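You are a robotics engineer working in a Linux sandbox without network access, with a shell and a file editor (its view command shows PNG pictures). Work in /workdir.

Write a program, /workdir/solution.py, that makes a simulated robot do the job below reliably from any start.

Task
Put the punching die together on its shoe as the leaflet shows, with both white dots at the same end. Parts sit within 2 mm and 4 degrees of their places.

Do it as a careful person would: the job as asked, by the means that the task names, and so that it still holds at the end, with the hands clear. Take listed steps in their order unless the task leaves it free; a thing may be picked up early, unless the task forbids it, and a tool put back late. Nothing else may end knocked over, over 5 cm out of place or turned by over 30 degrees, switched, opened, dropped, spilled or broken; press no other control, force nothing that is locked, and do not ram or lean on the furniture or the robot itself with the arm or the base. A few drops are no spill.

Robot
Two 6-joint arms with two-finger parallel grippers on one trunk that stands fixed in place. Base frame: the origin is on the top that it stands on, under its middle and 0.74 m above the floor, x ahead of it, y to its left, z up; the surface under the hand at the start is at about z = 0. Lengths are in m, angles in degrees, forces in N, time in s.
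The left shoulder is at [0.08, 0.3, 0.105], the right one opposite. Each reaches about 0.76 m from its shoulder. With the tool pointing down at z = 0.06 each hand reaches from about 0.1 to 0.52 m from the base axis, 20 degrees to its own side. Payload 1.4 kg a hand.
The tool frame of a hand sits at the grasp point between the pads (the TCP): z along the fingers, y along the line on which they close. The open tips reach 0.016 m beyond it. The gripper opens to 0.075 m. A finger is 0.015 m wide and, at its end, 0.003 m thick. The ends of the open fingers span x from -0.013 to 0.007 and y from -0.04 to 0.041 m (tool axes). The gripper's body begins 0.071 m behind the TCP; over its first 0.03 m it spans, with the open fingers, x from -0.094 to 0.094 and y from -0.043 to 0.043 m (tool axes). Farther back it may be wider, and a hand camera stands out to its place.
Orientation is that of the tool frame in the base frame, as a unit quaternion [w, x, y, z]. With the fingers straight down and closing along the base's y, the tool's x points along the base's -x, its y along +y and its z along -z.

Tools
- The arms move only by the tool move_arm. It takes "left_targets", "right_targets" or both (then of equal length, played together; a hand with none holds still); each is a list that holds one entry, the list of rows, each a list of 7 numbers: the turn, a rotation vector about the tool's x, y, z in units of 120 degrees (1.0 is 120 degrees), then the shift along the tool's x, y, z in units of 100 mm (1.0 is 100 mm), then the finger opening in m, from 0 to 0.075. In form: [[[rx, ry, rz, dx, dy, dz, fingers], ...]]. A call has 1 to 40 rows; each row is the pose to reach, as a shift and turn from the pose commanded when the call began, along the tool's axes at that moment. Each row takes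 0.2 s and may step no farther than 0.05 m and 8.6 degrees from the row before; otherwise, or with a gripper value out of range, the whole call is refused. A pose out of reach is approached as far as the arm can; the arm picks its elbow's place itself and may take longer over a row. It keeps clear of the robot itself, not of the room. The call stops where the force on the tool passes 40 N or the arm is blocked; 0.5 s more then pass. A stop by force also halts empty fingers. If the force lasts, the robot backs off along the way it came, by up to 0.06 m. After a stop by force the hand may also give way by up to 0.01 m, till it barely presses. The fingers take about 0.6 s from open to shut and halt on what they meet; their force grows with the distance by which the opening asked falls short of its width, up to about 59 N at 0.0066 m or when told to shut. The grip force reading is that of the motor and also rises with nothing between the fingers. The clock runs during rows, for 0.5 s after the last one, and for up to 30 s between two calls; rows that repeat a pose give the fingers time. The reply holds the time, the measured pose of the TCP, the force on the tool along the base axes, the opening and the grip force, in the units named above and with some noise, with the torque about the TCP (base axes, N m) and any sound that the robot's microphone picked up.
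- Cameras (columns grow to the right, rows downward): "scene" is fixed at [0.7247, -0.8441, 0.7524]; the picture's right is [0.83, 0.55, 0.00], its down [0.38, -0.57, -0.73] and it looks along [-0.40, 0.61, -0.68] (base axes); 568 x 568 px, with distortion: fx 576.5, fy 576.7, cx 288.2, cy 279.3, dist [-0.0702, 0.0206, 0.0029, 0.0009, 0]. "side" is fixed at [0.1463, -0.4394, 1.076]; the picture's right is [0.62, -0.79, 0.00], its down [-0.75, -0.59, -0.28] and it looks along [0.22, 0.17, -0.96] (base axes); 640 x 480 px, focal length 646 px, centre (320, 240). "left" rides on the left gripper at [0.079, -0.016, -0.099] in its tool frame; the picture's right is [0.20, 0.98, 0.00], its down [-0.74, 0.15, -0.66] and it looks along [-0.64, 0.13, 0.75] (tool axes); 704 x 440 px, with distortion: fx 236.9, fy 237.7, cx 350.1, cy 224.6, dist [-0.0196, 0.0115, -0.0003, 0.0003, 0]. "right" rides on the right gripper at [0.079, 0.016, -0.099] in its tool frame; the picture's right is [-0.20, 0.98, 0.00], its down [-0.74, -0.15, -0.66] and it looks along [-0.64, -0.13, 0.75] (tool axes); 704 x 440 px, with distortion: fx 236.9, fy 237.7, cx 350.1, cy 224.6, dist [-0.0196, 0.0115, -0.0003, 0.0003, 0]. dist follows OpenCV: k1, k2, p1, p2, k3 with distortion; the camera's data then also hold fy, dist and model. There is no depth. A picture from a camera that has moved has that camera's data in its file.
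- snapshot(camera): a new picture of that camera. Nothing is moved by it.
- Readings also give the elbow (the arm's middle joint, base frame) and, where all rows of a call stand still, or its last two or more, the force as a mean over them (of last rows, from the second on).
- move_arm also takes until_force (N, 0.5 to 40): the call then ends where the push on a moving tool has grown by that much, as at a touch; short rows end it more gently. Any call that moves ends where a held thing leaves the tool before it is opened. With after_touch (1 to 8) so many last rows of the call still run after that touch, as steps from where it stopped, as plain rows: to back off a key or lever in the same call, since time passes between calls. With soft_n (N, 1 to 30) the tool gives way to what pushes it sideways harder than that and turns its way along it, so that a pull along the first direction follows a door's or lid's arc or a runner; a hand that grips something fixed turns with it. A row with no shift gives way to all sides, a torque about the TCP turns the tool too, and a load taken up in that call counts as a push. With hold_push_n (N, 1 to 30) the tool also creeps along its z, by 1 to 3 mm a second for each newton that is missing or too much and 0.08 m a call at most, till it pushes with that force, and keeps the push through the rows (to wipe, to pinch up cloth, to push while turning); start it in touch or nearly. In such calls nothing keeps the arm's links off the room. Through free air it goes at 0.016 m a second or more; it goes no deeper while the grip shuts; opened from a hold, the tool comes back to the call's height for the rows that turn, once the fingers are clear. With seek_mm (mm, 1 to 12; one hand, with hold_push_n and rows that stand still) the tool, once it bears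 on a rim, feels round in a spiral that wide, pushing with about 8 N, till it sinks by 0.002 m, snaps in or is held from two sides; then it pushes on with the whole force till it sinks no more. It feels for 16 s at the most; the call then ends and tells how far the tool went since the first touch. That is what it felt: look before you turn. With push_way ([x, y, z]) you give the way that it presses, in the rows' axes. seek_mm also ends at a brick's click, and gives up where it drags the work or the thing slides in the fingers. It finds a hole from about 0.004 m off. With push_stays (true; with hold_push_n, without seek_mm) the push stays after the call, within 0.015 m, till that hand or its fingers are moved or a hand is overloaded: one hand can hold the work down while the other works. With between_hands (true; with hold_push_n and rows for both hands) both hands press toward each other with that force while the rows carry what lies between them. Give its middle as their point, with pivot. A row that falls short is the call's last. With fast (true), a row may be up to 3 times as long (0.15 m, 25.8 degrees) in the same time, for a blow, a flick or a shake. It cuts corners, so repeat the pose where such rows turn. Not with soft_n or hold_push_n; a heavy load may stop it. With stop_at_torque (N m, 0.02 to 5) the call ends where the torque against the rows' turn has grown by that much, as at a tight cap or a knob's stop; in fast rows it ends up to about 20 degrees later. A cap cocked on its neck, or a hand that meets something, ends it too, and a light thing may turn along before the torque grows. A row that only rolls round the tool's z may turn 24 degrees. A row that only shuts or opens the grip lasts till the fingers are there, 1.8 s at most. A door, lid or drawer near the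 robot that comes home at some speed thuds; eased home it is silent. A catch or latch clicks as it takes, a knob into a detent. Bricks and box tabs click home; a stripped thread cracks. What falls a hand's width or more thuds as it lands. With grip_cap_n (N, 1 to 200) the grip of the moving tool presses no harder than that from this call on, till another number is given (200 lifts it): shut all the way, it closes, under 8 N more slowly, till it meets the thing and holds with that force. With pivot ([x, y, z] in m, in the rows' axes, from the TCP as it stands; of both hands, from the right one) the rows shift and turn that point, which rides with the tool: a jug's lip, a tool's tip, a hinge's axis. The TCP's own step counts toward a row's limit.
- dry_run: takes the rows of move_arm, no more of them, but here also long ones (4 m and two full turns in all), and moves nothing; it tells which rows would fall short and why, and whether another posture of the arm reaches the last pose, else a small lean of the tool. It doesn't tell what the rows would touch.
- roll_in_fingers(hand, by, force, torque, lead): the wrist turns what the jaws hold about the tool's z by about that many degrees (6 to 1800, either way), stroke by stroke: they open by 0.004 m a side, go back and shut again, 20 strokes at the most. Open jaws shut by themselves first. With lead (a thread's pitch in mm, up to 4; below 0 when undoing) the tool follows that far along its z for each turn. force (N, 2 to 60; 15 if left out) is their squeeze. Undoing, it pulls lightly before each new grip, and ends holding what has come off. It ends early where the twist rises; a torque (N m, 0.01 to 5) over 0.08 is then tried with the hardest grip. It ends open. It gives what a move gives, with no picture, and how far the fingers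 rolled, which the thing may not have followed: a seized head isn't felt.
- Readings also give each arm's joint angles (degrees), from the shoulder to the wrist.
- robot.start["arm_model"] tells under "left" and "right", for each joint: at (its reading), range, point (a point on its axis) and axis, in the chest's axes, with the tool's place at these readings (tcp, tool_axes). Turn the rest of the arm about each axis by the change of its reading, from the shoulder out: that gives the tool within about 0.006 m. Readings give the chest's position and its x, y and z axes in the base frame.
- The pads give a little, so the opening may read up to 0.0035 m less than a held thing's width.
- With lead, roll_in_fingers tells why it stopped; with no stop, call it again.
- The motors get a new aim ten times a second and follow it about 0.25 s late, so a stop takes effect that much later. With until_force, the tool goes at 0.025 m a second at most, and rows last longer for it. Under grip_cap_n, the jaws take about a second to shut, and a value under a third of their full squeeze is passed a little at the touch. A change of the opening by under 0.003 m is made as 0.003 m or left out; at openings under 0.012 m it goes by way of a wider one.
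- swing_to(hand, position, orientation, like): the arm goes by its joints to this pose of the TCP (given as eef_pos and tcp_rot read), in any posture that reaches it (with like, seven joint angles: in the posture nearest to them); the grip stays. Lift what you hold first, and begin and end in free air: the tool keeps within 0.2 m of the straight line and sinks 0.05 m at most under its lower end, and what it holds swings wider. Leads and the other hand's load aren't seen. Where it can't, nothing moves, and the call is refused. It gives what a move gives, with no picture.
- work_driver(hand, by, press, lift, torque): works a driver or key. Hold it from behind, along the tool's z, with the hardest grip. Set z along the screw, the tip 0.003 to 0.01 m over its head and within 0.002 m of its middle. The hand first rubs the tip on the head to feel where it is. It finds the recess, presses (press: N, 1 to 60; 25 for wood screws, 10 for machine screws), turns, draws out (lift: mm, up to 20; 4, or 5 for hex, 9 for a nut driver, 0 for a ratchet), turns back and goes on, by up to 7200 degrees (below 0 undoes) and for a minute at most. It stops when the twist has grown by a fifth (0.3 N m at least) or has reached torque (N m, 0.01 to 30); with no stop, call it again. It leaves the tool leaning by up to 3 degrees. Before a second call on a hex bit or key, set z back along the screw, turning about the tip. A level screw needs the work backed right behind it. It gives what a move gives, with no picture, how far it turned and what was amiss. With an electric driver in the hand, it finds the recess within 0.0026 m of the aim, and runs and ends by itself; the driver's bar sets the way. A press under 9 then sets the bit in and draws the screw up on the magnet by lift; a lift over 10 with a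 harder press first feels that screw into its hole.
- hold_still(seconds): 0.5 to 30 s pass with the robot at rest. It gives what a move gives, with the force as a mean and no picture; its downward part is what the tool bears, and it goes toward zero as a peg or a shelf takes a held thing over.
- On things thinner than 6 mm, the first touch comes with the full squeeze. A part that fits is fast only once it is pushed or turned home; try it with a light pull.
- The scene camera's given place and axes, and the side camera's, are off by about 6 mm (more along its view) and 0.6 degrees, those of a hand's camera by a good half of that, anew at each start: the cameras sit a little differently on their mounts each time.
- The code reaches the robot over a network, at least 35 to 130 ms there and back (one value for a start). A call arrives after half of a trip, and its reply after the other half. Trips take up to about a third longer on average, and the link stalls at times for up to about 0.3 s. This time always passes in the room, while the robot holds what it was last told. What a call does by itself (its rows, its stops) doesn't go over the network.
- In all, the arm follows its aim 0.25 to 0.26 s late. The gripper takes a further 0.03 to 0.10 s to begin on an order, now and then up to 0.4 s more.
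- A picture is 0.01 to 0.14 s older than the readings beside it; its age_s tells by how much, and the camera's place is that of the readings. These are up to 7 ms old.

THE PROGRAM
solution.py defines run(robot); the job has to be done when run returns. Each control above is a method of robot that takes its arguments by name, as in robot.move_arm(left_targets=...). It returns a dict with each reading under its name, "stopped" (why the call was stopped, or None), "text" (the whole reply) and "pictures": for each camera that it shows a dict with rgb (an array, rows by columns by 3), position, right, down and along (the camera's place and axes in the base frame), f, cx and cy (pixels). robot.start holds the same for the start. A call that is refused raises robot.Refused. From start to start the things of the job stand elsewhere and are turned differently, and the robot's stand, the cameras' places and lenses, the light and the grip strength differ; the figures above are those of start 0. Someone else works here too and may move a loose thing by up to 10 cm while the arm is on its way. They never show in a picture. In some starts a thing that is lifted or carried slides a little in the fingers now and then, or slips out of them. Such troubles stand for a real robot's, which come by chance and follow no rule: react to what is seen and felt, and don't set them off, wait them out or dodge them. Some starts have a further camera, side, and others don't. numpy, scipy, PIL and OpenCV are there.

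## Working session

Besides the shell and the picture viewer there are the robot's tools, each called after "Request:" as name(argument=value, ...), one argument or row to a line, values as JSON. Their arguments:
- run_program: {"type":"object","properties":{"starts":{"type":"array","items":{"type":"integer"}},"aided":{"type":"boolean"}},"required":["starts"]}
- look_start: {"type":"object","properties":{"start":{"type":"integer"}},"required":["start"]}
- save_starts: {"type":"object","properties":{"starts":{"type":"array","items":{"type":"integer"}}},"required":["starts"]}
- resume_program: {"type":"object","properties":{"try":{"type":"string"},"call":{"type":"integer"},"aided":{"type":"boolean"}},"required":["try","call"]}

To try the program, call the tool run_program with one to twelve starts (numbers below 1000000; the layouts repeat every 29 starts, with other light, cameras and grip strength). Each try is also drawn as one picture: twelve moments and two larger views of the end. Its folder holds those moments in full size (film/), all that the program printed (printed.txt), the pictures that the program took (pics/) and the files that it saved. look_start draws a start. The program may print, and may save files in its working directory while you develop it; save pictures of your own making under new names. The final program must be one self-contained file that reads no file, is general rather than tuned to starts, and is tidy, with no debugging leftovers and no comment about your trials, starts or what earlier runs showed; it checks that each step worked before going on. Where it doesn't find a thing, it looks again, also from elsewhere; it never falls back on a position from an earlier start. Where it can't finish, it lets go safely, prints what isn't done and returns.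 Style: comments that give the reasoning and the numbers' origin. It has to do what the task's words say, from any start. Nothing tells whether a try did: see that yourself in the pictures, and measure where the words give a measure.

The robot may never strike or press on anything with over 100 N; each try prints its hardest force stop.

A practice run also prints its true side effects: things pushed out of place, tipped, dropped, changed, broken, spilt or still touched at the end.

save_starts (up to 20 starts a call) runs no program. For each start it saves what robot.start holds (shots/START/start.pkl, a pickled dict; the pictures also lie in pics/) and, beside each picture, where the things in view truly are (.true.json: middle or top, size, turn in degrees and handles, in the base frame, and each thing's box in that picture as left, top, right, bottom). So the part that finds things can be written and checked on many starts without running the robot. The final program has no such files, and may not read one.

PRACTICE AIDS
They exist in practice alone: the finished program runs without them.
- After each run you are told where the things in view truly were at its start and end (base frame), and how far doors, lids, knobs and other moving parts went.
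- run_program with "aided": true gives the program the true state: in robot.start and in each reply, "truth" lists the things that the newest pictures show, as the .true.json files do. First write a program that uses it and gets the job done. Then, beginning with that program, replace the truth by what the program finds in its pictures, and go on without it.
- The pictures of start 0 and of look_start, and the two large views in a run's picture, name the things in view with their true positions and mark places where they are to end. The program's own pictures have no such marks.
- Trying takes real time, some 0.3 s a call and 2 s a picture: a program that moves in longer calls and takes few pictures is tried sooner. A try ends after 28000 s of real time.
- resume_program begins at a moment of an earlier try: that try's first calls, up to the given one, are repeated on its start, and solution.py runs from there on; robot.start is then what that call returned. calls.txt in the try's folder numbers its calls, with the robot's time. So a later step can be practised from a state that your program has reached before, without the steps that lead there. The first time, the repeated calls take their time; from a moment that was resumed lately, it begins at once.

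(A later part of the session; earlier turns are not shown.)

```bash
cd /workdir && cat src/70_plan.py
```

```text
# ---------------------------------------------------------------------------
# Planning: which hand takes a part, from where, and by which way.
# ---------------------------------------------------------------------------

# The steep pitches serve to stand up a part that has fallen over.
PITCHES, HEADINGS = np.arange(-60, 66, 5) * DEG, np.arange(0, 360, 10) * DEG
HANDY = (PITCHES > -42 * DEG) & (PITCHES < 52 * DEG)  # at these a part can be set down without the gripper meeting the bench

# The width that is gripped, and the fingertips' height over the part's foot (mm): low on flat parts,
# and on the others high enough to stay over whatever the part goes into.
GRIPS = {SMALL_BUTTON: (21.8, 20.5), LARGE_BUTTON: (27.6, 20.5), PILLAR: (15.9, 72), COLLAR: (28, 3), STRIPPER: (36, 2),
         RED_SPRING: (20, 12), YELLOW_SPRING: (26, 12), SMALL_PUNCH: (18, 37.5), LARGE_PUNCH: (24, 37.5), TOP_PLATE: (20, 23)}
TAKE_ROOM, RELEASE_ROOM = 14 * MM, 8 * MM  # how much wider than the part the fingers open
OUT_OF_RACK = 45 * MM
PUNCHES = (SMALL_PUNCH, LARGE_PUNCH)

# Balls (x, y, z, radius in mm) that fill a finger, y counted outward from its pad, and the rest of the gripper.
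FINGER_BALLS = np.array([(x, r, z, r) for z, r, xs in ((14.5, 1.5, (5.5, 2, -2)), (9, 2.2, (5, 0, -6)), (2, 3, (4, -4, -12)),
                                                       (-8, 4, (3, -5, -13, -21)), (-19, 6, (1, -10, -20, -30)),
                                                       (-33, 9, (-2, -20, -38)), (-53, 13, (-6, -28, -50)),
                                                       (-55, 5, (-68, -78, -89))) for x in xs]
                        + [(x, 19, -55, 5) for x in (-68, -78, -89)]) * MM
BODY_BALLS = np.array([(x, y, z, 12) for x in (-12, -35, -58, -81) for y in (-33, -11, 11, 33) for z in (-77, -103)]
                      + [(-44, 0, -130, 34), (-44, 0, -166, 36), (25, 0, -120, 14), (55, 0, -118, 16)]) * MM
CAMERA_BALL = np.array([86, 17, -107, 15]) * MM
# The wrist's motors and the forearm: link, place on it and radius.
LINK_BALLS = [(3, (0.04, 0, 0.074), 0.04), (3, (0.07, 0, 0.074), 0.04), (3, (0, 0, 0), 0.05)] + [
    (2, (-0.06, 0, z), 0.04) for z in (0.06, 0.12, 0.18)]

TRUNK = Kind("trunk", [rod(130, 0, 75), rod(70, 75, 900)])
ARM_FOOT = Kind("arm's foot", [Box(0.08, 0.21, 0, 0.022), rod(80, 0, 75), rod(110, 75, 150)])
WALL = Kind("wall", [Solid(list(itertools.product((-1.2, 1.2), (0, 0.2), (0, 1.0))))])
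BENCH_LOW, BENCH_HIGH = (-0.1, -0.75), (0.9, 0.75)
CLUTTER_HEIGHT = 0.08  # of what else stands on the bench: tins and cartons
# The gripper's distance from its own upper arm's axis. By dry_run the robot always allows the first and mostly the second.
AMPLE_ROUND_ARM, LEAST_ROUND_ARM = 0.053, 0.044


def over_fingertips(kind):
    """The height of a held part's top over the fingertips, which is also how far it can slide down and stay held."""
    return kind.height - GRIPS[kind][1] * MM


def pinch(spot, tips, heading, pitch):
    """The tool with its pads over a spot and the fingertips' lower corner at that height."""
    under_pad = 4 * MM * np.cos(pitch) + 5 * MM * abs(np.sin(pitch))
    return tool_pose(spot * [1, 1, 0] + (tips + under_pad)[..., None] * UP, heading, pitch) @ shift(-PAD)


def grasps(kind):
    """Tool poses in the part's frame, by pitch and heading."""
    pitch, heading = np.meshgrid(PITCHES, HEADINGS, indexing="ij")
    return pinch(np.zeros(3), GRIPS[kind][1] * MM, heading, pitch)


def loose_grasps(thing, askew):
    """Grasps that reach farther than the proper ones and hold well enough for dragging.

    Gives tool poses, their costs, the turn that the shutting jaws give the thing, and the opening.
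    Grasps askew leave more choice of the hand's heading, but take wider jaws.
    """
    kind = thing.kind
    if thing.directed:
        # Anywhere along a plate or a fallen part.
        opening = GRIPS[kind][0] * MM + RELEASE_ROOM + 14 * MM * askew if kind.round else OPEN
        axis = 2 * kind.round
        low, high = kind.points[:, axis].min(), kind.points[:, axis].max()
        along = [0] if kind.squat else np.linspace(-1, 1, 5 if kind.round else 11)
        skews = range(-40, 41, 10) if askew or not kind.round else [0]
        along, skew, end, pitch = np.array(list(itertools.product(along, skews, (0, 180), range(-30, 56, 5)))).T
        spots = apply(thing.pose, np.outer((low + high) / 2 + 0.38 * along * (high - low), np.eye(3)[axis]))
        heading = np.arctan2(*thing.pose[1::-1, axis]) + (end + skew) * DEG
        tools = pinch(spots, apply(thing.pose, kind.points)[:, 2].min() + 2 * MM, heading, pitch * DEG)
        return tools, (skew / 20) ** 2 + along ** 2 + (pitch / 35) ** 2 + 10 * (pitch < -10), skew * DEG, opening
    # Rolled jaws lift the camera off the bench, but the upper one has to stay under the part's top.
    # Should they slip, they had better push the part back than away.
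    rolls, beyond = (range(-40, 41, 5), (0, 3)) if kind.squat else ([0], [0])
    heading, pitch, roll, beyond, under = np.array(list(itertools.product(
        range(0, 360, 5), range(36, 69, 2), rolls, beyond, (1.5, 3.5, 6) if kind.squat else (1.5,)))).T
    rise = kind.radius * np.tan(np.arcsin(abs(np.sin(roll * DEG)) * np.sin(pitch * DEG)))
    pads = thing.pose[:3, 3] + spin(2, heading * DEG)[:, :3, 0] * beyond[:, None] * MM + np.outer(kind.height - rise - under * MM, UP)
    tools = tool_pose(pads, heading * DEG, pitch * DEG) @ spin(2, roll * DEG) @ shift(-PAD)
    return tools, (roll / 20) ** 2 + (3 - beyond) / 2 + (6 - under) / 3, np.zeros(len(tools)), (GRIPS[kind][0] + 2) * MM + TAKE_ROOM


def hovering(tool, kind):
    """The pose from which a part is looked at and approached: fingertips 25 mm over it, and drawn back as they lean."""
    rise = 25 * MM + over_fingertips(kind)
    back = -tool[..., :3, 2] * [1, 1, 0]
    return shift(rise * (UP + 0.7 * back)) @ tool


def same_when_turned(kind, costs):
    """Each heading's cost if the part may be turned in the ways that leave it as it was."""
    if kind.round:
        return np.broadcast_to(costs.min(-1, keepdims=True), costs.shape)
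    return np.minimum(costs, np.roll(costs, len(HEADINGS) // 2, -1)) if kind is TOP_PLATE else costs


def across(only):
    """The headings that will do: all, or only the two at which the jaws close across a part's x."""
    return np.arange(len(HEADINGS)) % (len(HEADINGS) // 2 if only else 1) == 0


def posture_cost(q):
    """Low for a bent elbow and a wrist near its middle. With the elbow at 34 degrees, 8 mm of reach are left."""
    cost = sum((np.maximum(least * DEG - q[..., 2], 0) / (scale * DEG)) ** 2 for least, scale in ((50, 25), (34, 5)))
    cost = cost + (q[..., 4] / (45 * DEG)) ** 2 + (q[..., 5] / (120 * DEG)) ** 2
    return np.where(within_range(q), cost, np.inf)


def pitch_cost():
    """At 10 degrees the fingertips stand right under the wrist, and the camera still looks well down."""
    return ((PITCHES[:, None] - 8 * DEG) / (25 * DEG)) ** 2


def crowding(gap):
    """The fingers need 25 mm round a part, and 50 mm leave the choice of a grasp free."""
    return np.where(gap > 0.025, np.maximum(0.05 - gap, 0) / 0.02, np.inf)


@functools.lru_cache(maxsize=None)
def surface_points(kind):
    """Points about a centimetre apart on a part's outside."""
    points = []
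    for solid in kind.solids:
        low, high = solid.points.min(0), solid.points.max(0)
        levels = np.linspace(low[2], high[2], 2 + int((high[2] - low[2]) / 0.015))
        if isinstance(solid, Cylinder):
            points += [circle(solid.r, z, count=8) for z in levels]
        else:
            points.append(list(itertools.product(np.linspace(low[0], high[0], 17), (low[1], 0, high[1]), levels)))
    return np.vstack(points)


def robot_balls(arm, q, opening, loaded=False):
    """Centres (for each posture) and radii of balls that fill the gripper, the forearm and what it carries."""
    camera = CAMERA_BALL * [1, SIDE[arm.hand], 1, 1]
    fingers = [np.c_[centres, FINGER_BALLS[:, 3]] for centres in on_both_fingers(FINGER_BALLS[:, :3], opening)]
    balls = np.vstack(fingers + [BODY_BALLS, camera])
    if loaded:
        load = surface_points(arm.held.kind)
        slid = load[load[:, 2] < MM] - (Seat.hover_for(arm.held.kind) - 15 * MM) * UP
        load = apply(arm.in_hand, np.vstack([load, slid]))
        balls = np.vstack([balls, np.c_[load, np.zeros(len(load))]])
    links = link_poses(arm.hand, q)
    centres = [apply(links[link], point)[..., None, :] for link, point, _ in LINK_BALLS]
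    return (np.concatenate([apply(arm.pose_at(q), balls[:, :3])] + centres, -2),
            np.r_[balls[:, 3], [radius for _, _, radius in LINK_BALLS]])


class Bench:
    """What is known to stand on the bench, and how much room that leaves."""

    def __init__(self, arms):
        self.arms, self.things = arms, []
        self.fixed = [Thing(TRUNK, np.eye(4))] + [Thing(ARM_FOOT, standing(*arm_base(arm.hand)[:2])) for arm in arms]
        self.to_clutter = None  # for each cell of the bench, the distance to the nearest unknown thing
        self.round_upper_arm = AMPLE_ROUND_ARM

    def map_clutter(self, sweep):
        """Whatever is neither bare wood nor a known thing is kept clear of as well."""
        for leaflet in (thing for thing in self.things if thing.kind is LEAFLET):
            # The easel has its back to a wall, and the rack is screwed down in line with that wall.
            yaw = yaw_of(leaflet.pose)
            yaw += sum(wrap(2 * (yaw_of(thing.pose) - yaw)) / 2 for thing in self.things if thing.kind is RACK)
            behind = spin(2, yaw)[:3, 1]
            # The survey has shown that the arms have 0.3 m of room round their bases.
            wall = max(*apply(leaflet.pose, EASEL.points) @ behind, *(arm_base(arm.hand) @ behind + 0.3 for arm in self.arms))
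            self.fixed += [Thing(EASEL, leaflet.pose), Thing(WALL, spin(2, yaw) @ shift(0, wall))]
        bare, *above = sweep.seen_against_wood((0.0, 0.025, 0.05))
        cells = np.dstack([sweep.spot(np.moveaxis(np.indices(sweep.shape), 0, -1)), np.full(sweep.shape, 5 * MM)])
        known = np.any([thing.distance(cells) < 0.025 for thing in self.things + self.fixed if thing.kind is not WALL], 0)
        # Slivers under 3 cm are what parts hide from the cameras, not things.
        clutter = cv2.morphologyEx((~(bare | np.any(above, 0) | known)).astype(np.uint8), cv2.MORPH_OPEN, np.ones((15, 15)))
        self.to_clutter = cv2.distanceTransform(1 - clutter, cv2.DIST_L2, 3) * sweep.CELL

    def beside_clutter(self, points):
        cells = np.clip(((points[..., :2] - BENCH_LOW) / Sweep.CELL).astype(int), 0, np.array(self.to_clutter.shape) - 1)
        return self.to_clutter[cells[..., 0], cells[..., 1]]

    def room(self, arm, q, opening, loaded=False, ignore=(), also=()):
        """For each posture, the narrowest gap between the arm and anything else, up to 2 cm."""
        if q.size > 6 * 400:
            return in_batches(lambda some: self.room(arm, some, opening, loaded, ignore, also), q, 1, 400)
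        centres, radii = robot_balls(arm, q, opening, loaded)
        gaps = np.minimum(centres[..., 2] - radii, 0.02)
        if self.to_clutter is not None:
            gaps = np.minimum(gaps, np.maximum(self.beside_clutter(centres), centres[..., 2] - CLUTTER_HEIGHT) - radii)
        radii = np.broadcast_to(radii, gaps.shape)
        for thing in [thing for thing in self.things if thing not in ignore and thing is not arm.held] + self.fixed + list(also):
            low, high = (pick(apply(thing.pose, thing.kind.points), 0) for pick in (np.min, np.max))
            near = np.maximum(low - centres, centres - high).max(-1) < radii + 0.02
            if near.any():
                gaps[near] = np.minimum(gaps[near], thing.distance(centres[near]) - radii[near])
        gap = gaps.min(-1)
        # The arms' own links, as thick lines: those of the other arm, which is parked, and this one's upper arm.
        for other in self.arms:
            links = link_poses(other.hand, q if other is arm else other.parked)
            chain = [links[1][..., :3, 3], links[2][..., :3, 3]]
            if other is not arm:
                chain += [links[3][:3, 3], apply(links[3], (0.07, 0, 0.074)), apply(links[5], (0, 0, 0.08)), apply(links[5], WRIST_TO_TCP)]
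            for start, end in zip(chain, chain[1:]):
                start, span = start[..., None, :], (end - start)[..., None, :]
                count = -3 if other is arm else None  # the forearm may lie along the upper arm
                offsets = centres[..., :count, :] - start
                along = np.clip((offsets * span).sum(-1) / (span * span).sum(-1), 0, 1)
                thickness = self.round_upper_arm if other is arm else 0.08
                gap = np.minimum(gap, (norm(offsets - along[..., None] * span) - radii[..., :count]).min(-1) - thickness)
        return gap

    def costs(self, arm, tools, opening, usable=True, ignore=(), also=(), check=True):
        """The cost of each grasp, given the tool's poses from the lowest to the highest; infinite if it won't do."""
        q = np.array([in_batches(arm.joints_at, tool, 2, 5000) for tool in tools])
        cost = np.where(usable, posture_cost(q).max(0), np.inf)
        for dead_end in arm.dead_ends:
            cost = cost + 10 * (abs(q - dead_end)[..., :4].max(-1) < 15 * DEG).any(0)
        if check and np.isfinite(cost).any():
            open_ = np.isfinite(cost)
            # The fingertips are meant to come within 2 mm of what is under them, so that height is judged apart.
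            lowest = self.room(arm, q[0][open_], opening, ignore=ignore, also=also)
            raised = arm.joints_at(shift(5 * MM * UP) @ tools[0][open_])
            postures = np.concatenate([np.where(np.isnan(raised), q[1][open_], raised)[None], q[1:, open_]])
            gap = self.room(arm, postures, opening, ignore=ignore, also=also).min(0)
            cost[open_] += np.where((lowest > 0.5 * MM) & (gap > 2.5 * MM), np.maximum(7 * MM - gap, 0) / (2 * MM), np.inf)
        return cost

    def reach_costs(self, arm, thing, poses):
        """Costs of taking or leaving the thing at each of many poses, by the arm's reach alone."""
        return in_batches(lambda some: self.table_costs(arm, thing, some, False).astype(np.float32), poses, 2, 20)

    def table_costs(self, arm, thing, pose=None, check=True):
        """Costs of taking the thing from where it is, or of taking or leaving it at that pose."""
        kind, place = thing.kind, thing.pose if pose is None else pose
        tool = place[..., None, None, :, :] @ grasps(kind)
        hover = hovering(tool, kind)
        tools = [tool, shift((hover - tool)[..., :3, 3] / 2) @ tool, hover] if check else [tool, hover]
        if kind is PILLAR:
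            tools.append(shift(OUT_OF_RACK * UP) @ tool)
        there = [Thing(kind, pose)] if check and pose is not None else []
        usable = across(kind is STRIPPER or lean_of(place).max() > 45 * DEG)
< truncated lines 242-249 >
..., drop = np.full(tool.shape[:2], np.inf), np.zeros(tool.shape[:2])
        for low in np.array([0, 4, 8, 12, 16] if seat.guide is PILLAR else [0]) * MM:
            tools = [shift(height * UP) @ tool for height in np.linspace(low, top, 4)]
            # The fitting is where the pitch matters most; and a longer slide is a little worse.
            cost = self.costs(arm, tools, GRIPS[kind][0] * MM + RELEASE_ROOM, across(kind is STRIPPER), [thing])
            cost += 4 * pitch_cost() + low / (10 * MM)
            drop[cost < best] = low
            best = np.minimum(best, cost)
        return best, drop

    def best_carry(self, kind, taking, leaving):
        """The cheapest (cost, arm, tool in the part's frame when taken, and when left, index of the latter)."""
        total = np.array([same_when_turned(kind, a) + b for a, b in zip(taking, leaving)])
        hand, pitch, heading = np.unravel_index(total.argmin(), total.shape)
        turns = range(len(HEADINGS)) if kind.round else (0, len(HEADINGS) // 2) if kind is TOP_PLATE else (0,)
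        first = min(((heading + turn) % len(HEADINGS) for turn in turns), key=lambda i: taking[hand][pitch, i])
        return Carry(total.min(), self.arms[hand], grasps(kind)[pitch, first], grasps(kind)[pitch, heading], (hand, pitch, heading))

    def gaps_round(self, thing, poses):
        """For each of these poses, the gap between the thing and its nearest neighbour."""
        if poses.size > 16 * 1000:
            return in_batches(lambda some: self.gaps_round(thing, some), poses, 2, 1000)
        feet = apply(poses, surface_points(thing.kind)[::2]) * [1, 1, 0] + 5 * MM * UP
        return np.min([other.distance(feet) for other in self.things + self.fixed if other is not thing]
                      + [self.beside_clutter(feet)], 0).min(-1)

    def free_spots(self, thing):
        """Spots of bare bench 3 cm apart, the turns that matter there, and a cost for each that grows as room runs out."""
        spots = np.array(list(itertools.product(np.arange(0.1, 0.6, 0.03), np.arange(-0.66, 0.67, 0.03))))
        reach = np.min([norm(spots - arm_base(arm.hand)[:2]) for arm in self.arms], 0)
        spots = shift(np.c_[spots, np.zeros(len(spots))][(reach > 0.18) & (reach < 0.53)])
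        yaws = HEADINGS[:1] if thing.kind.round else HEADINGS
        cost = crowding(self.gaps_round(thing, spots[:, None] @ spin(2, yaws)))
        return spots[np.isfinite(cost).any(1)], yaws, cost[np.isfinite(cost).any(1)]

    def fitting(self, thing, seat, taking=None):
        """The best carry to the seat, given the costs of taking the thing."""
        costs, drops = zip(*(self.seat_costs(arm, thing, seat) for arm in self.arms))
        carry = self.best_carry(thing.kind, np.zeros_like(costs) if taking is None else taking, costs)
        carry.drop = np.array(drops)[carry.index]
        return carry, costs

    def plan(self, thing, seat):
        """The next carry of the thing toward its seat: straight there, or to a spot from which that is easier."""
        kind = thing.kind
        taking = [self.table_costs(arm, thing) for arm in self.arms]
        for hand, pitch in thing.missed:
            taking[hand][max(pitch - 1, 0):pitch + 2] += 8
        best, fitting = self.fitting(thing, seat, taking)
        # A carry more is worth about 30 degrees of pitch at the seat, and more for a part that topples easily.
        extra = 12 if kind.slender else 3
        least = extra + np.min(taking) + np.min(fitting)
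        if best.cost <= least + 1 or not np.isfinite(least):
            return best
        # Spots are ranked by the arms' reach alone, which is quick, and only the first ones checked for room.
        spots, yaws, crowded = self.free_spots(thing)
        any_way = Thing(TOP_PLATE if kind is STRIPPER else kind, None)
        there = np.array([self.reach_costs(arm, any_way, spots) for arm in self.arms])
        legs = [np.array([same_when_turned(kind, cost) for cost in ends], np.float32)[:, None] for ends in (taking, fitting)]
        arrive, leave = (np.array([(np.roll(there, -turn, -1) + leg).min((0, 2, 3)) for turn in range(len(yaws))]).T for leg in legs)
        nearer = 20 + 20 * norm(spots[:, :2, 3] - seat.pose[:2, 3])[:, None]  # where even that takes a further carry
        rank = arrive + np.minimum(leave, nearer) + crowded + extra
        for _ in range(24):
            spot, turn = np.unravel_index(rank.argmin(), rank.shape)
            if not rank[spot, turn] < best.cost:
                break
            pose = spots[spot] @ spin(2, yaws[turn])
            there = [self.table_costs(arm, thing, pose) for arm in self.arms]
            relay = self.best_carry(kind, taking, there)
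            relay.cost += min(self.best_carry(kind, there, fitting).cost, nearer[spot, 0]) + crowded[spot, turn] + extra
            relay.spot = pose
            best = min(best, relay, key=lambda carry: carry.cost)
            rank[spot] = np.inf
        return best

    def choose(self, things, seat):
        """The best carry or drag for any of these things, and that thing. One that lies may be stood on either end."""
        def plans(planner):
            for thing in things:
                poses = [thing.pose]
                if thing.fallen and len(thing.kind.solids) == 1:
                    poses.append(thing.pose @ shift(thing.kind.height * UP) @ spin(0, np.pi))
                for thing.pose in poses:
                    yield planner(thing), thing, thing.pose

        best, thing, pose = min(plans(lambda thing: self.plan(thing, seat)), key=lambda plan: plan[0].cost)
        if not np.isfinite(best.cost) or best.spot is None and not HANDY[best.index[1]]:
            drag, other, lying = min(plans(self.plan_drag), key=lambda plan: plan[0].cost)
            if drag.cost < best.cost:
                best, thing, pose = drag, other, lying
        thing.pose = pose
        if not np.isfinite(best.cost) and self.round_upper_arm > LEAST_ROUND_ARM:  # it may stand close to an arm's foot
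            self.round_upper_arm = LEAST_ROUND_ARM
            return self.choose(things, seat)
        return best, thing

    def still_fits(self, carry, seat):
        costs, drops = self.seat_costs(carry.arm, carry.arm.held, seat)
        carry.drop = drops[carry.index[1:]]
        return costs[carry.index[1:]] < carry.cost + 3

    def spot_for(self, arm):
        """A pose close by in which the arm can leave what it holds, just as it holds it."""
        thing = arm.held
        spots, _, crowded = self.free_spots(thing)
        poses = spots[:, None] @ spin(2, HEADINGS)
        tools = poses @ inverse(arm.in_hand)
        tools = np.array([tools, hovering(tools, thing.kind)])
        cost = crowded + norm(spots[:, None, :3, 3] - thing.middle) / 0.15
        likely = cost + self.costs(arm, tools, 0, check=False)
        cost = cost + self.costs(arm, shift(3 * MM * UP) @ tools, arm.width + RELEASE_ROOM, likely < np.sort(likely, None)[400])
        if not np.isfinite(cost.min()):
            raise Hopeless(f"there is no place to put the {thing.kind.name} down")
        return poses[np.unravel_index(cost.argmin(), cost.shape)]

    def plan_drag(self, thing, askew=False):
        """For a thing that cannot be taken where it is: a loose grasp, and a place near by to drag it to."""
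        tools, costs, turns, opening = loose_grasps(thing, askew)
        costs = np.array([costs + self.costs(arm, [tools, hovering(tools, thing.kind)], opening) for arm in self.arms])
        hands, which = np.nonzero(np.isfinite(costs))
        if not len(hands):
            return self.plan_drag(thing, True) if thing.fallen and not askew else Drag(np.inf, None, None, opening, None)
        pads = apply(tools[which], PAD)
        turned = shift(pads) @ spin(2, np.outer([0.5, 1], turns[which])) @ shift(-pads) @ thing.pose
        costs = costs[hands, which] + np.maximum(10 * MM - self.gaps_round(thing, turned).min(0), 0) / (2 * MM)
        drags = []
        for i in np.argsort(costs)[:4]:
            arm, tool = self.arms[hands[i]], tools[which[i]]
            cost, path = self.best_drag(thing, turned[1, i], arm, tool, opening)
            drags.append(Drag(costs[i] + cost, arm, inverse(thing.pose) @ tool, opening, path))
        return min(drags, key=lambda drag: drag.cost)

    def best_drag(self, thing, pose, arm, tool, opening):
        """The cost and the moves of the best straight drag for a thing that the tool holds in that pose."""
        steps, ground = np.arange(-0.12, 0.121, 0.03), Thing(thing.kind, pose).ground
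        ends = np.array([(0, 0, turn * DEG, x, y, 0) for turn in range(-50, 51, 25) for x in steps for y in steps])
        moves = ground @ twist(ends * np.linspace(0, 1, 7)[1:, None, None]) @ inverse(ground)
        gaps = self.gaps_round(thing, moves @ pose)
        # A little of its weight is taken, which keeps the fingertips off the bench.
        moves, places = shift(3 * MM * UP) @ moves, moves[-1] @ pose
        tools = np.concatenate([moves @ tool, hovering(moves[-1:] @ tool, thing.kind)])
        cost = self.costs(arm, tools, opening, gaps.min(0) > min(self.gaps_round(thing, pose) - MM, 12 * MM), [thing]) / 2
        cost += crowding(np.maximum(gaps[-1], 0.026)) + norm(ends[:, 3:]) / 0.08 + 2 * ends[:, 2] ** 2
        # A place from which it still cannot be taken counts by how near it is to the middle of an arm's range.
        far = 20 + 100 * np.min([abs(norm(places[:, :2, 3] - arm_base(one.hand)[:2]) - 0.35) for one in self.arms], 0)
        likely = cost + np.min([self.reach_costs(one, thing, places)[:, HANDY].min((1, 2)) for one in self.arms] + [far], 0)
        best = np.inf, None
        for i in np.argsort(likely)[:12]:
            if likely[i] < best[0]:
                taking = min([self.table_costs(one, thing, places[i])[HANDY].min() for one in self.arms] + [far[i]])
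                best = min(best, (cost[i] + taking, moves[:, i]), key=lambda one: one[0])
        return best

    def way_to(self, arm, goal):
        """Postures that lead to the goal with room to spare: lifted at the shoulder as far as it takes.

        Close to the trunk that may not do, and detours are tried at random.
        """
        def lifted(q, angle):
            return np.clip(q + np.array([0, -1, 0, 1, 0, 0]) * angle * DEG, LOWEST, np.maximum(HIGHEST, q))

        def folded(q):
            return np.r_[q[0], FOLDED[1:4], q[4:] / 2]

        ways = [[lifted(arm.q, a), lifted(goal, b)] for a, b in sorted(itertools.product((0, 6, 13, 22, 34), repeat=2), key=sum)]
        ways += [[lifted(arm.q, a), folded(arm.q), folded(goal), lifted(goal, b)] for a in (6, 22) for b in (6, 22)]
        detours = np.random.default_rng(0).normal(0, np.array([18, 8, 10, 10, 0, 10]) * DEG, (4, len(ways), 2, 6))
        ways += list(np.clip([[way[0], way[-1]] for way in ways] + detours, LOWEST, HIGHEST).reshape(-1, 2, 6))
        best, widest = None, 0
        for way in ways:
            corners = np.vstack([arm.q, way, goal])
            q = np.vstack([np.linspace(a, b, 2 + int(abs(b - a).max() / (1.5 * DEG))) for a, b in zip(corners, corners[1:])])
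            gap = self.room(arm, q, arm.width if arm.held else max(arm.width, arm.opening), arm.held is not None)
            # Near its ends a way cannot have more room than they have; from there on it wants 15 mm.
            tips = arm.pose_at(q)[:, :3, 3]
            wanted = np.minimum(15 * MM, np.minimum(*(max(gap[end] - MM, -0.02) + norm(tips - tips[end]) / 8 for end in (0, -1))))
            spare = (gap - wanted).min() + 10 * MM
            if spare > widest:
                best, widest = corners[1:], spare
            if spare >= 10 * MM:
                break
        if best is None:
            arm.dead_ends.append(goal)
            raise Trouble(f"no free way for the {arm.hand} arm")
        return [q for q, before in zip(best, [arm.q] + list(best)) if abs(q - before).max() > 1e-6] or [goal]


Drag = collections.namedtuple("Drag", "cost arm taken opening moves")


class Carry:
    def __init__(self, cost, arm, taken, left, index):
        self.cost, self.arm, self.taken, self.left, self.index = cost, arm, taken, left, index
        self.spot = None  # where the part is set down on the bench, if it does not go to its seat
        self.drop = 0.0  # how far over its seat it is let go


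class Seat:
    """A part's place on the shoe, and the entrances through which its foot has to find its way there."""

    def __init__(self, shoe, kind, x, floor, *entrances):
        self.shoe, self.kind, self.x, self.floor = shoe, kind, x * MM, floor * MM
        self.entrances = [(height * MM, guide) for height, guide in entrances]
        self.entry, self.guide = self.entrances[0]
        self.hover = self.entry + self.hover_for(kind)  # the height of the part's foot as it arrives
        self.thing = None  # the part that has been fitted here
        self.helped = 0  # how often it had to be helped down after it was let go
        self.feet = np.array([rim.mean(0) * [1, 0, 0] for rim in kind.rims[:2]] or [np.zeros(3)])  # where it has to enter

    @staticmethod
    def hover_for(kind):
        """High enough that a part which has slid down in the fingers on its way still touches nothing."""
        return np.clip(over_fingertips(kind) + 5 * MM, 15 * MM, 35 * MM)

    @property
    def pose(self):
        return self.shoe.pose @ shift(self.x, 0, self.floor)

    def has_entered(self, thing):
        """Whether a part is in line with the seat, between it and the entrance. On a rim, it leans by up to 12 degrees."""
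        offset = (thing.pose - self.pose)[:3, 3]
        return lean_of(thing.pose) < 16 * DEG and norm(offset[:2]) < 4 * MM and -4 * MM < offset[2] < self.entry - self.floor + 4 * MM

    def is_filled_by(self, thing):
        """The task allows 2 mm and 4 degrees; a picture tells a height to about 0.5 mm and a lean to 1 degree.

        A punch's head has play, which blurs its height; but a punch is either home or 7 mm proud.
        """
        proud, lean = (3.5 * MM, 4 * DEG) if self.kind in PUNCHES else (1.2 * MM, 2.5 * DEG)
        return self.has_entered(thing) and thing.pose[2, 3] < self.floor + proud and lean_of(thing.pose) < lean


# The leaflet's steps in their order: part, place along the shoe, height of its foot when seated, and the
# height and owner of each entrance (mm). The small button, the red spring and the small punch go at the dot's end.
STEPS = [
    (SMALL_BUTTON, -25, 5, (24, SHOE)), (LARGE_BUTTON, 25, 5, (24, SHOE)),
    (PILLAR, -74, 5, (24, SHOE)), (PILLAR, 74, 5, (24, SHOE)),
    (COLLAR, -74, 24, (117, PILLAR)), (COLLAR, 74, 24, (117, PILLAR)),
    (STRIPPER, 0, 38, (117, PILLAR)),
    (RED_SPRING, -25, 46.3, (49, STRIPPER)), (YELLOW_SPRING, 25, 46.3, (49, STRIPPER)),
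    (SMALL_PUNCH, -25, 38.6, (74, RED_SPRING), (46, STRIPPER)), (LARGE_PUNCH, 25, 38.6, (74, YELLOW_SPRING), (46, STRIPPER)),
    (TOP_PLATE, 0, 84.7, (117, PILLAR)),
]
```

```bash
cd /workdir && cat dev/q12.py; echo ------; cat dev/q13.py; echo -----; cat dev/ed.py; cat go.sh
```

```text
import sys,glob,re,S,store,time
from S import *
L=[('417',104),('427',245),('428',210),('431',82),('433',325),('411',239),('413',216),('419',215),('420',215)]
for s,n in L[int(sys.argv[1])::2]:
    f=glob.glob('/workdir/runs/03[1467]_start%s/cp%03d.pkl'%(s,n))[0]
    job=store.load(f,vars(S))
    for a in job.arms: a.dead_ends=[]
    b=job.bench;seat=next(s for s in job.seats if not s.thing);t=job.loose(seat.kind)[0];t.__dict__.setdefault('missed',[])
    p=t.pose.copy();base=min((arm_base(a.hand) for a in job.arms),key=lambda x:norm(x-t.middle));u=unit((t.middle-base)*[1,1,0]);out=[]
    for d in (0,4,8,12,18):
        t.pose=shift(d*MM*u)@p;b.round_upper_arm=AMPLE_ROUND_ARM
        out.append(round(float(b.plan_drag(t).cost),1))
    print(s,seat.kind.name,'r',round(norm((apply(p,np.zeros(3))-base)[:2])/MM),out,flush=True)
------
import sys,glob,re,S,store,time
from S import *
np.set_printoptions(precision=1,suppress=True,linewidth=250)
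for s,n in [('417',104),('428',210)]:
    job=store.load(glob.glob('/workdir/runs/03[1467]_start%s/cp%03d.pkl'%(s,n))[0],vars(S))
    for a in job.arms: a.dead_ends=[]
    b=job.bench;seat=next(s for s in job.seats if not s.thing);t=job.loose(seat.kind)[0];kind=t.kind;arm=job.arms[0]
    b.round_upper_arm=AMPLE_ROUND_ARM
    p=t.pose.copy();base=arm_base('right');u=unit((t.middle-base)*[1,1,0]);h0=np.arctan2(u[1],u[0])/DEG
    print(s,kind.name,round(h0),[(o.kind.name,round(float(o.distance(t.middle[None])[0])/MM)) for o in b.things+b.fixed if o is not t and o.distance(t.middle[None])[0]<.12])
    for d in (0,4,8,12,16):
        t.pose=shift(d*MM*u)@p
        heading,pitch,roll,beyond,under=np.array(list(itertools.product(h0+np.arange(-20,21,2.5),range(50,81,1),range(-60,61,5),(-6,-3,0,3),(1.5,3.5)))).T
        rise=kind.radius*np.tan(np.arcsin(abs(np.sin(roll*DEG))*np.sin(pitch*DEG)))
        pads=t.pose[:3,3]+spin(2,heading*DEG)[:,:3,0]*beyond[:,None]*MM+np.outer(kind.height-rise-under*MM,UP)
        tools=tool_pose(pads,heading*DEG,pitch*DEG)@spin(2,roll*DEG)@shift(-PAD)
        op=(GRIPS[kind][0]+2)*MM+TAKE_ROOM
        c=b.costs(arm,[tools,hovering(tools,kind)],op);ok=np.isfinite(c)
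        print(' d',d,[(int(x),int(ok[beyond==x].sum())) for x in (3,0,-3,-6)],end=' ')
        if ok.any():
            i=np.argmin(c+(3-beyond)*2);print('best',np.array([c[i],heading[i]-h0,pitch[i],roll[i],beyond[i],under[i]]),arm.joints_at(tools[i])/DEG,'pitches',pitch[ok].min(),pitch[ok].max(),'rolls',roll[ok].min(),roll[ok].max())
        else: print()
-----
def sub(f,a,b):
    f='/workdir/'+(f if '/' in f else 'src/'+f+'.py');s=open(f).read();assert s.count(a)==1,(f,s.count(a),a);open(f,'w').write(s.replace(a,b))
def between(f,a,b,new):
    f='/workdir/'+(f if '/' in f else 'src/'+f+'.py');s=open(f).read();assert s.count(a)==1,(f,s.count(a),a);i=s.index(a);j=s.index(b,i+1) if b else len(s);open(f,'w').write(s[:i]+new+s[j:])
#!/bin/sh
# usage: go.sh [run dir name] [call] [until]  -> writes dev/cfg.json and builds with the dev hook
cd /workdir
printf '{"truth":%s,"resume":"/workdir/runs/%s/cp%03d.pkl","until":%s,"test":"%s"}\n' "${TRUTH:-0}" "$1" "${2:-0}" "${3:-99}" "$TEST" > dev/cfg.json
python3 build.py dev/hook.py $EXTRA
```

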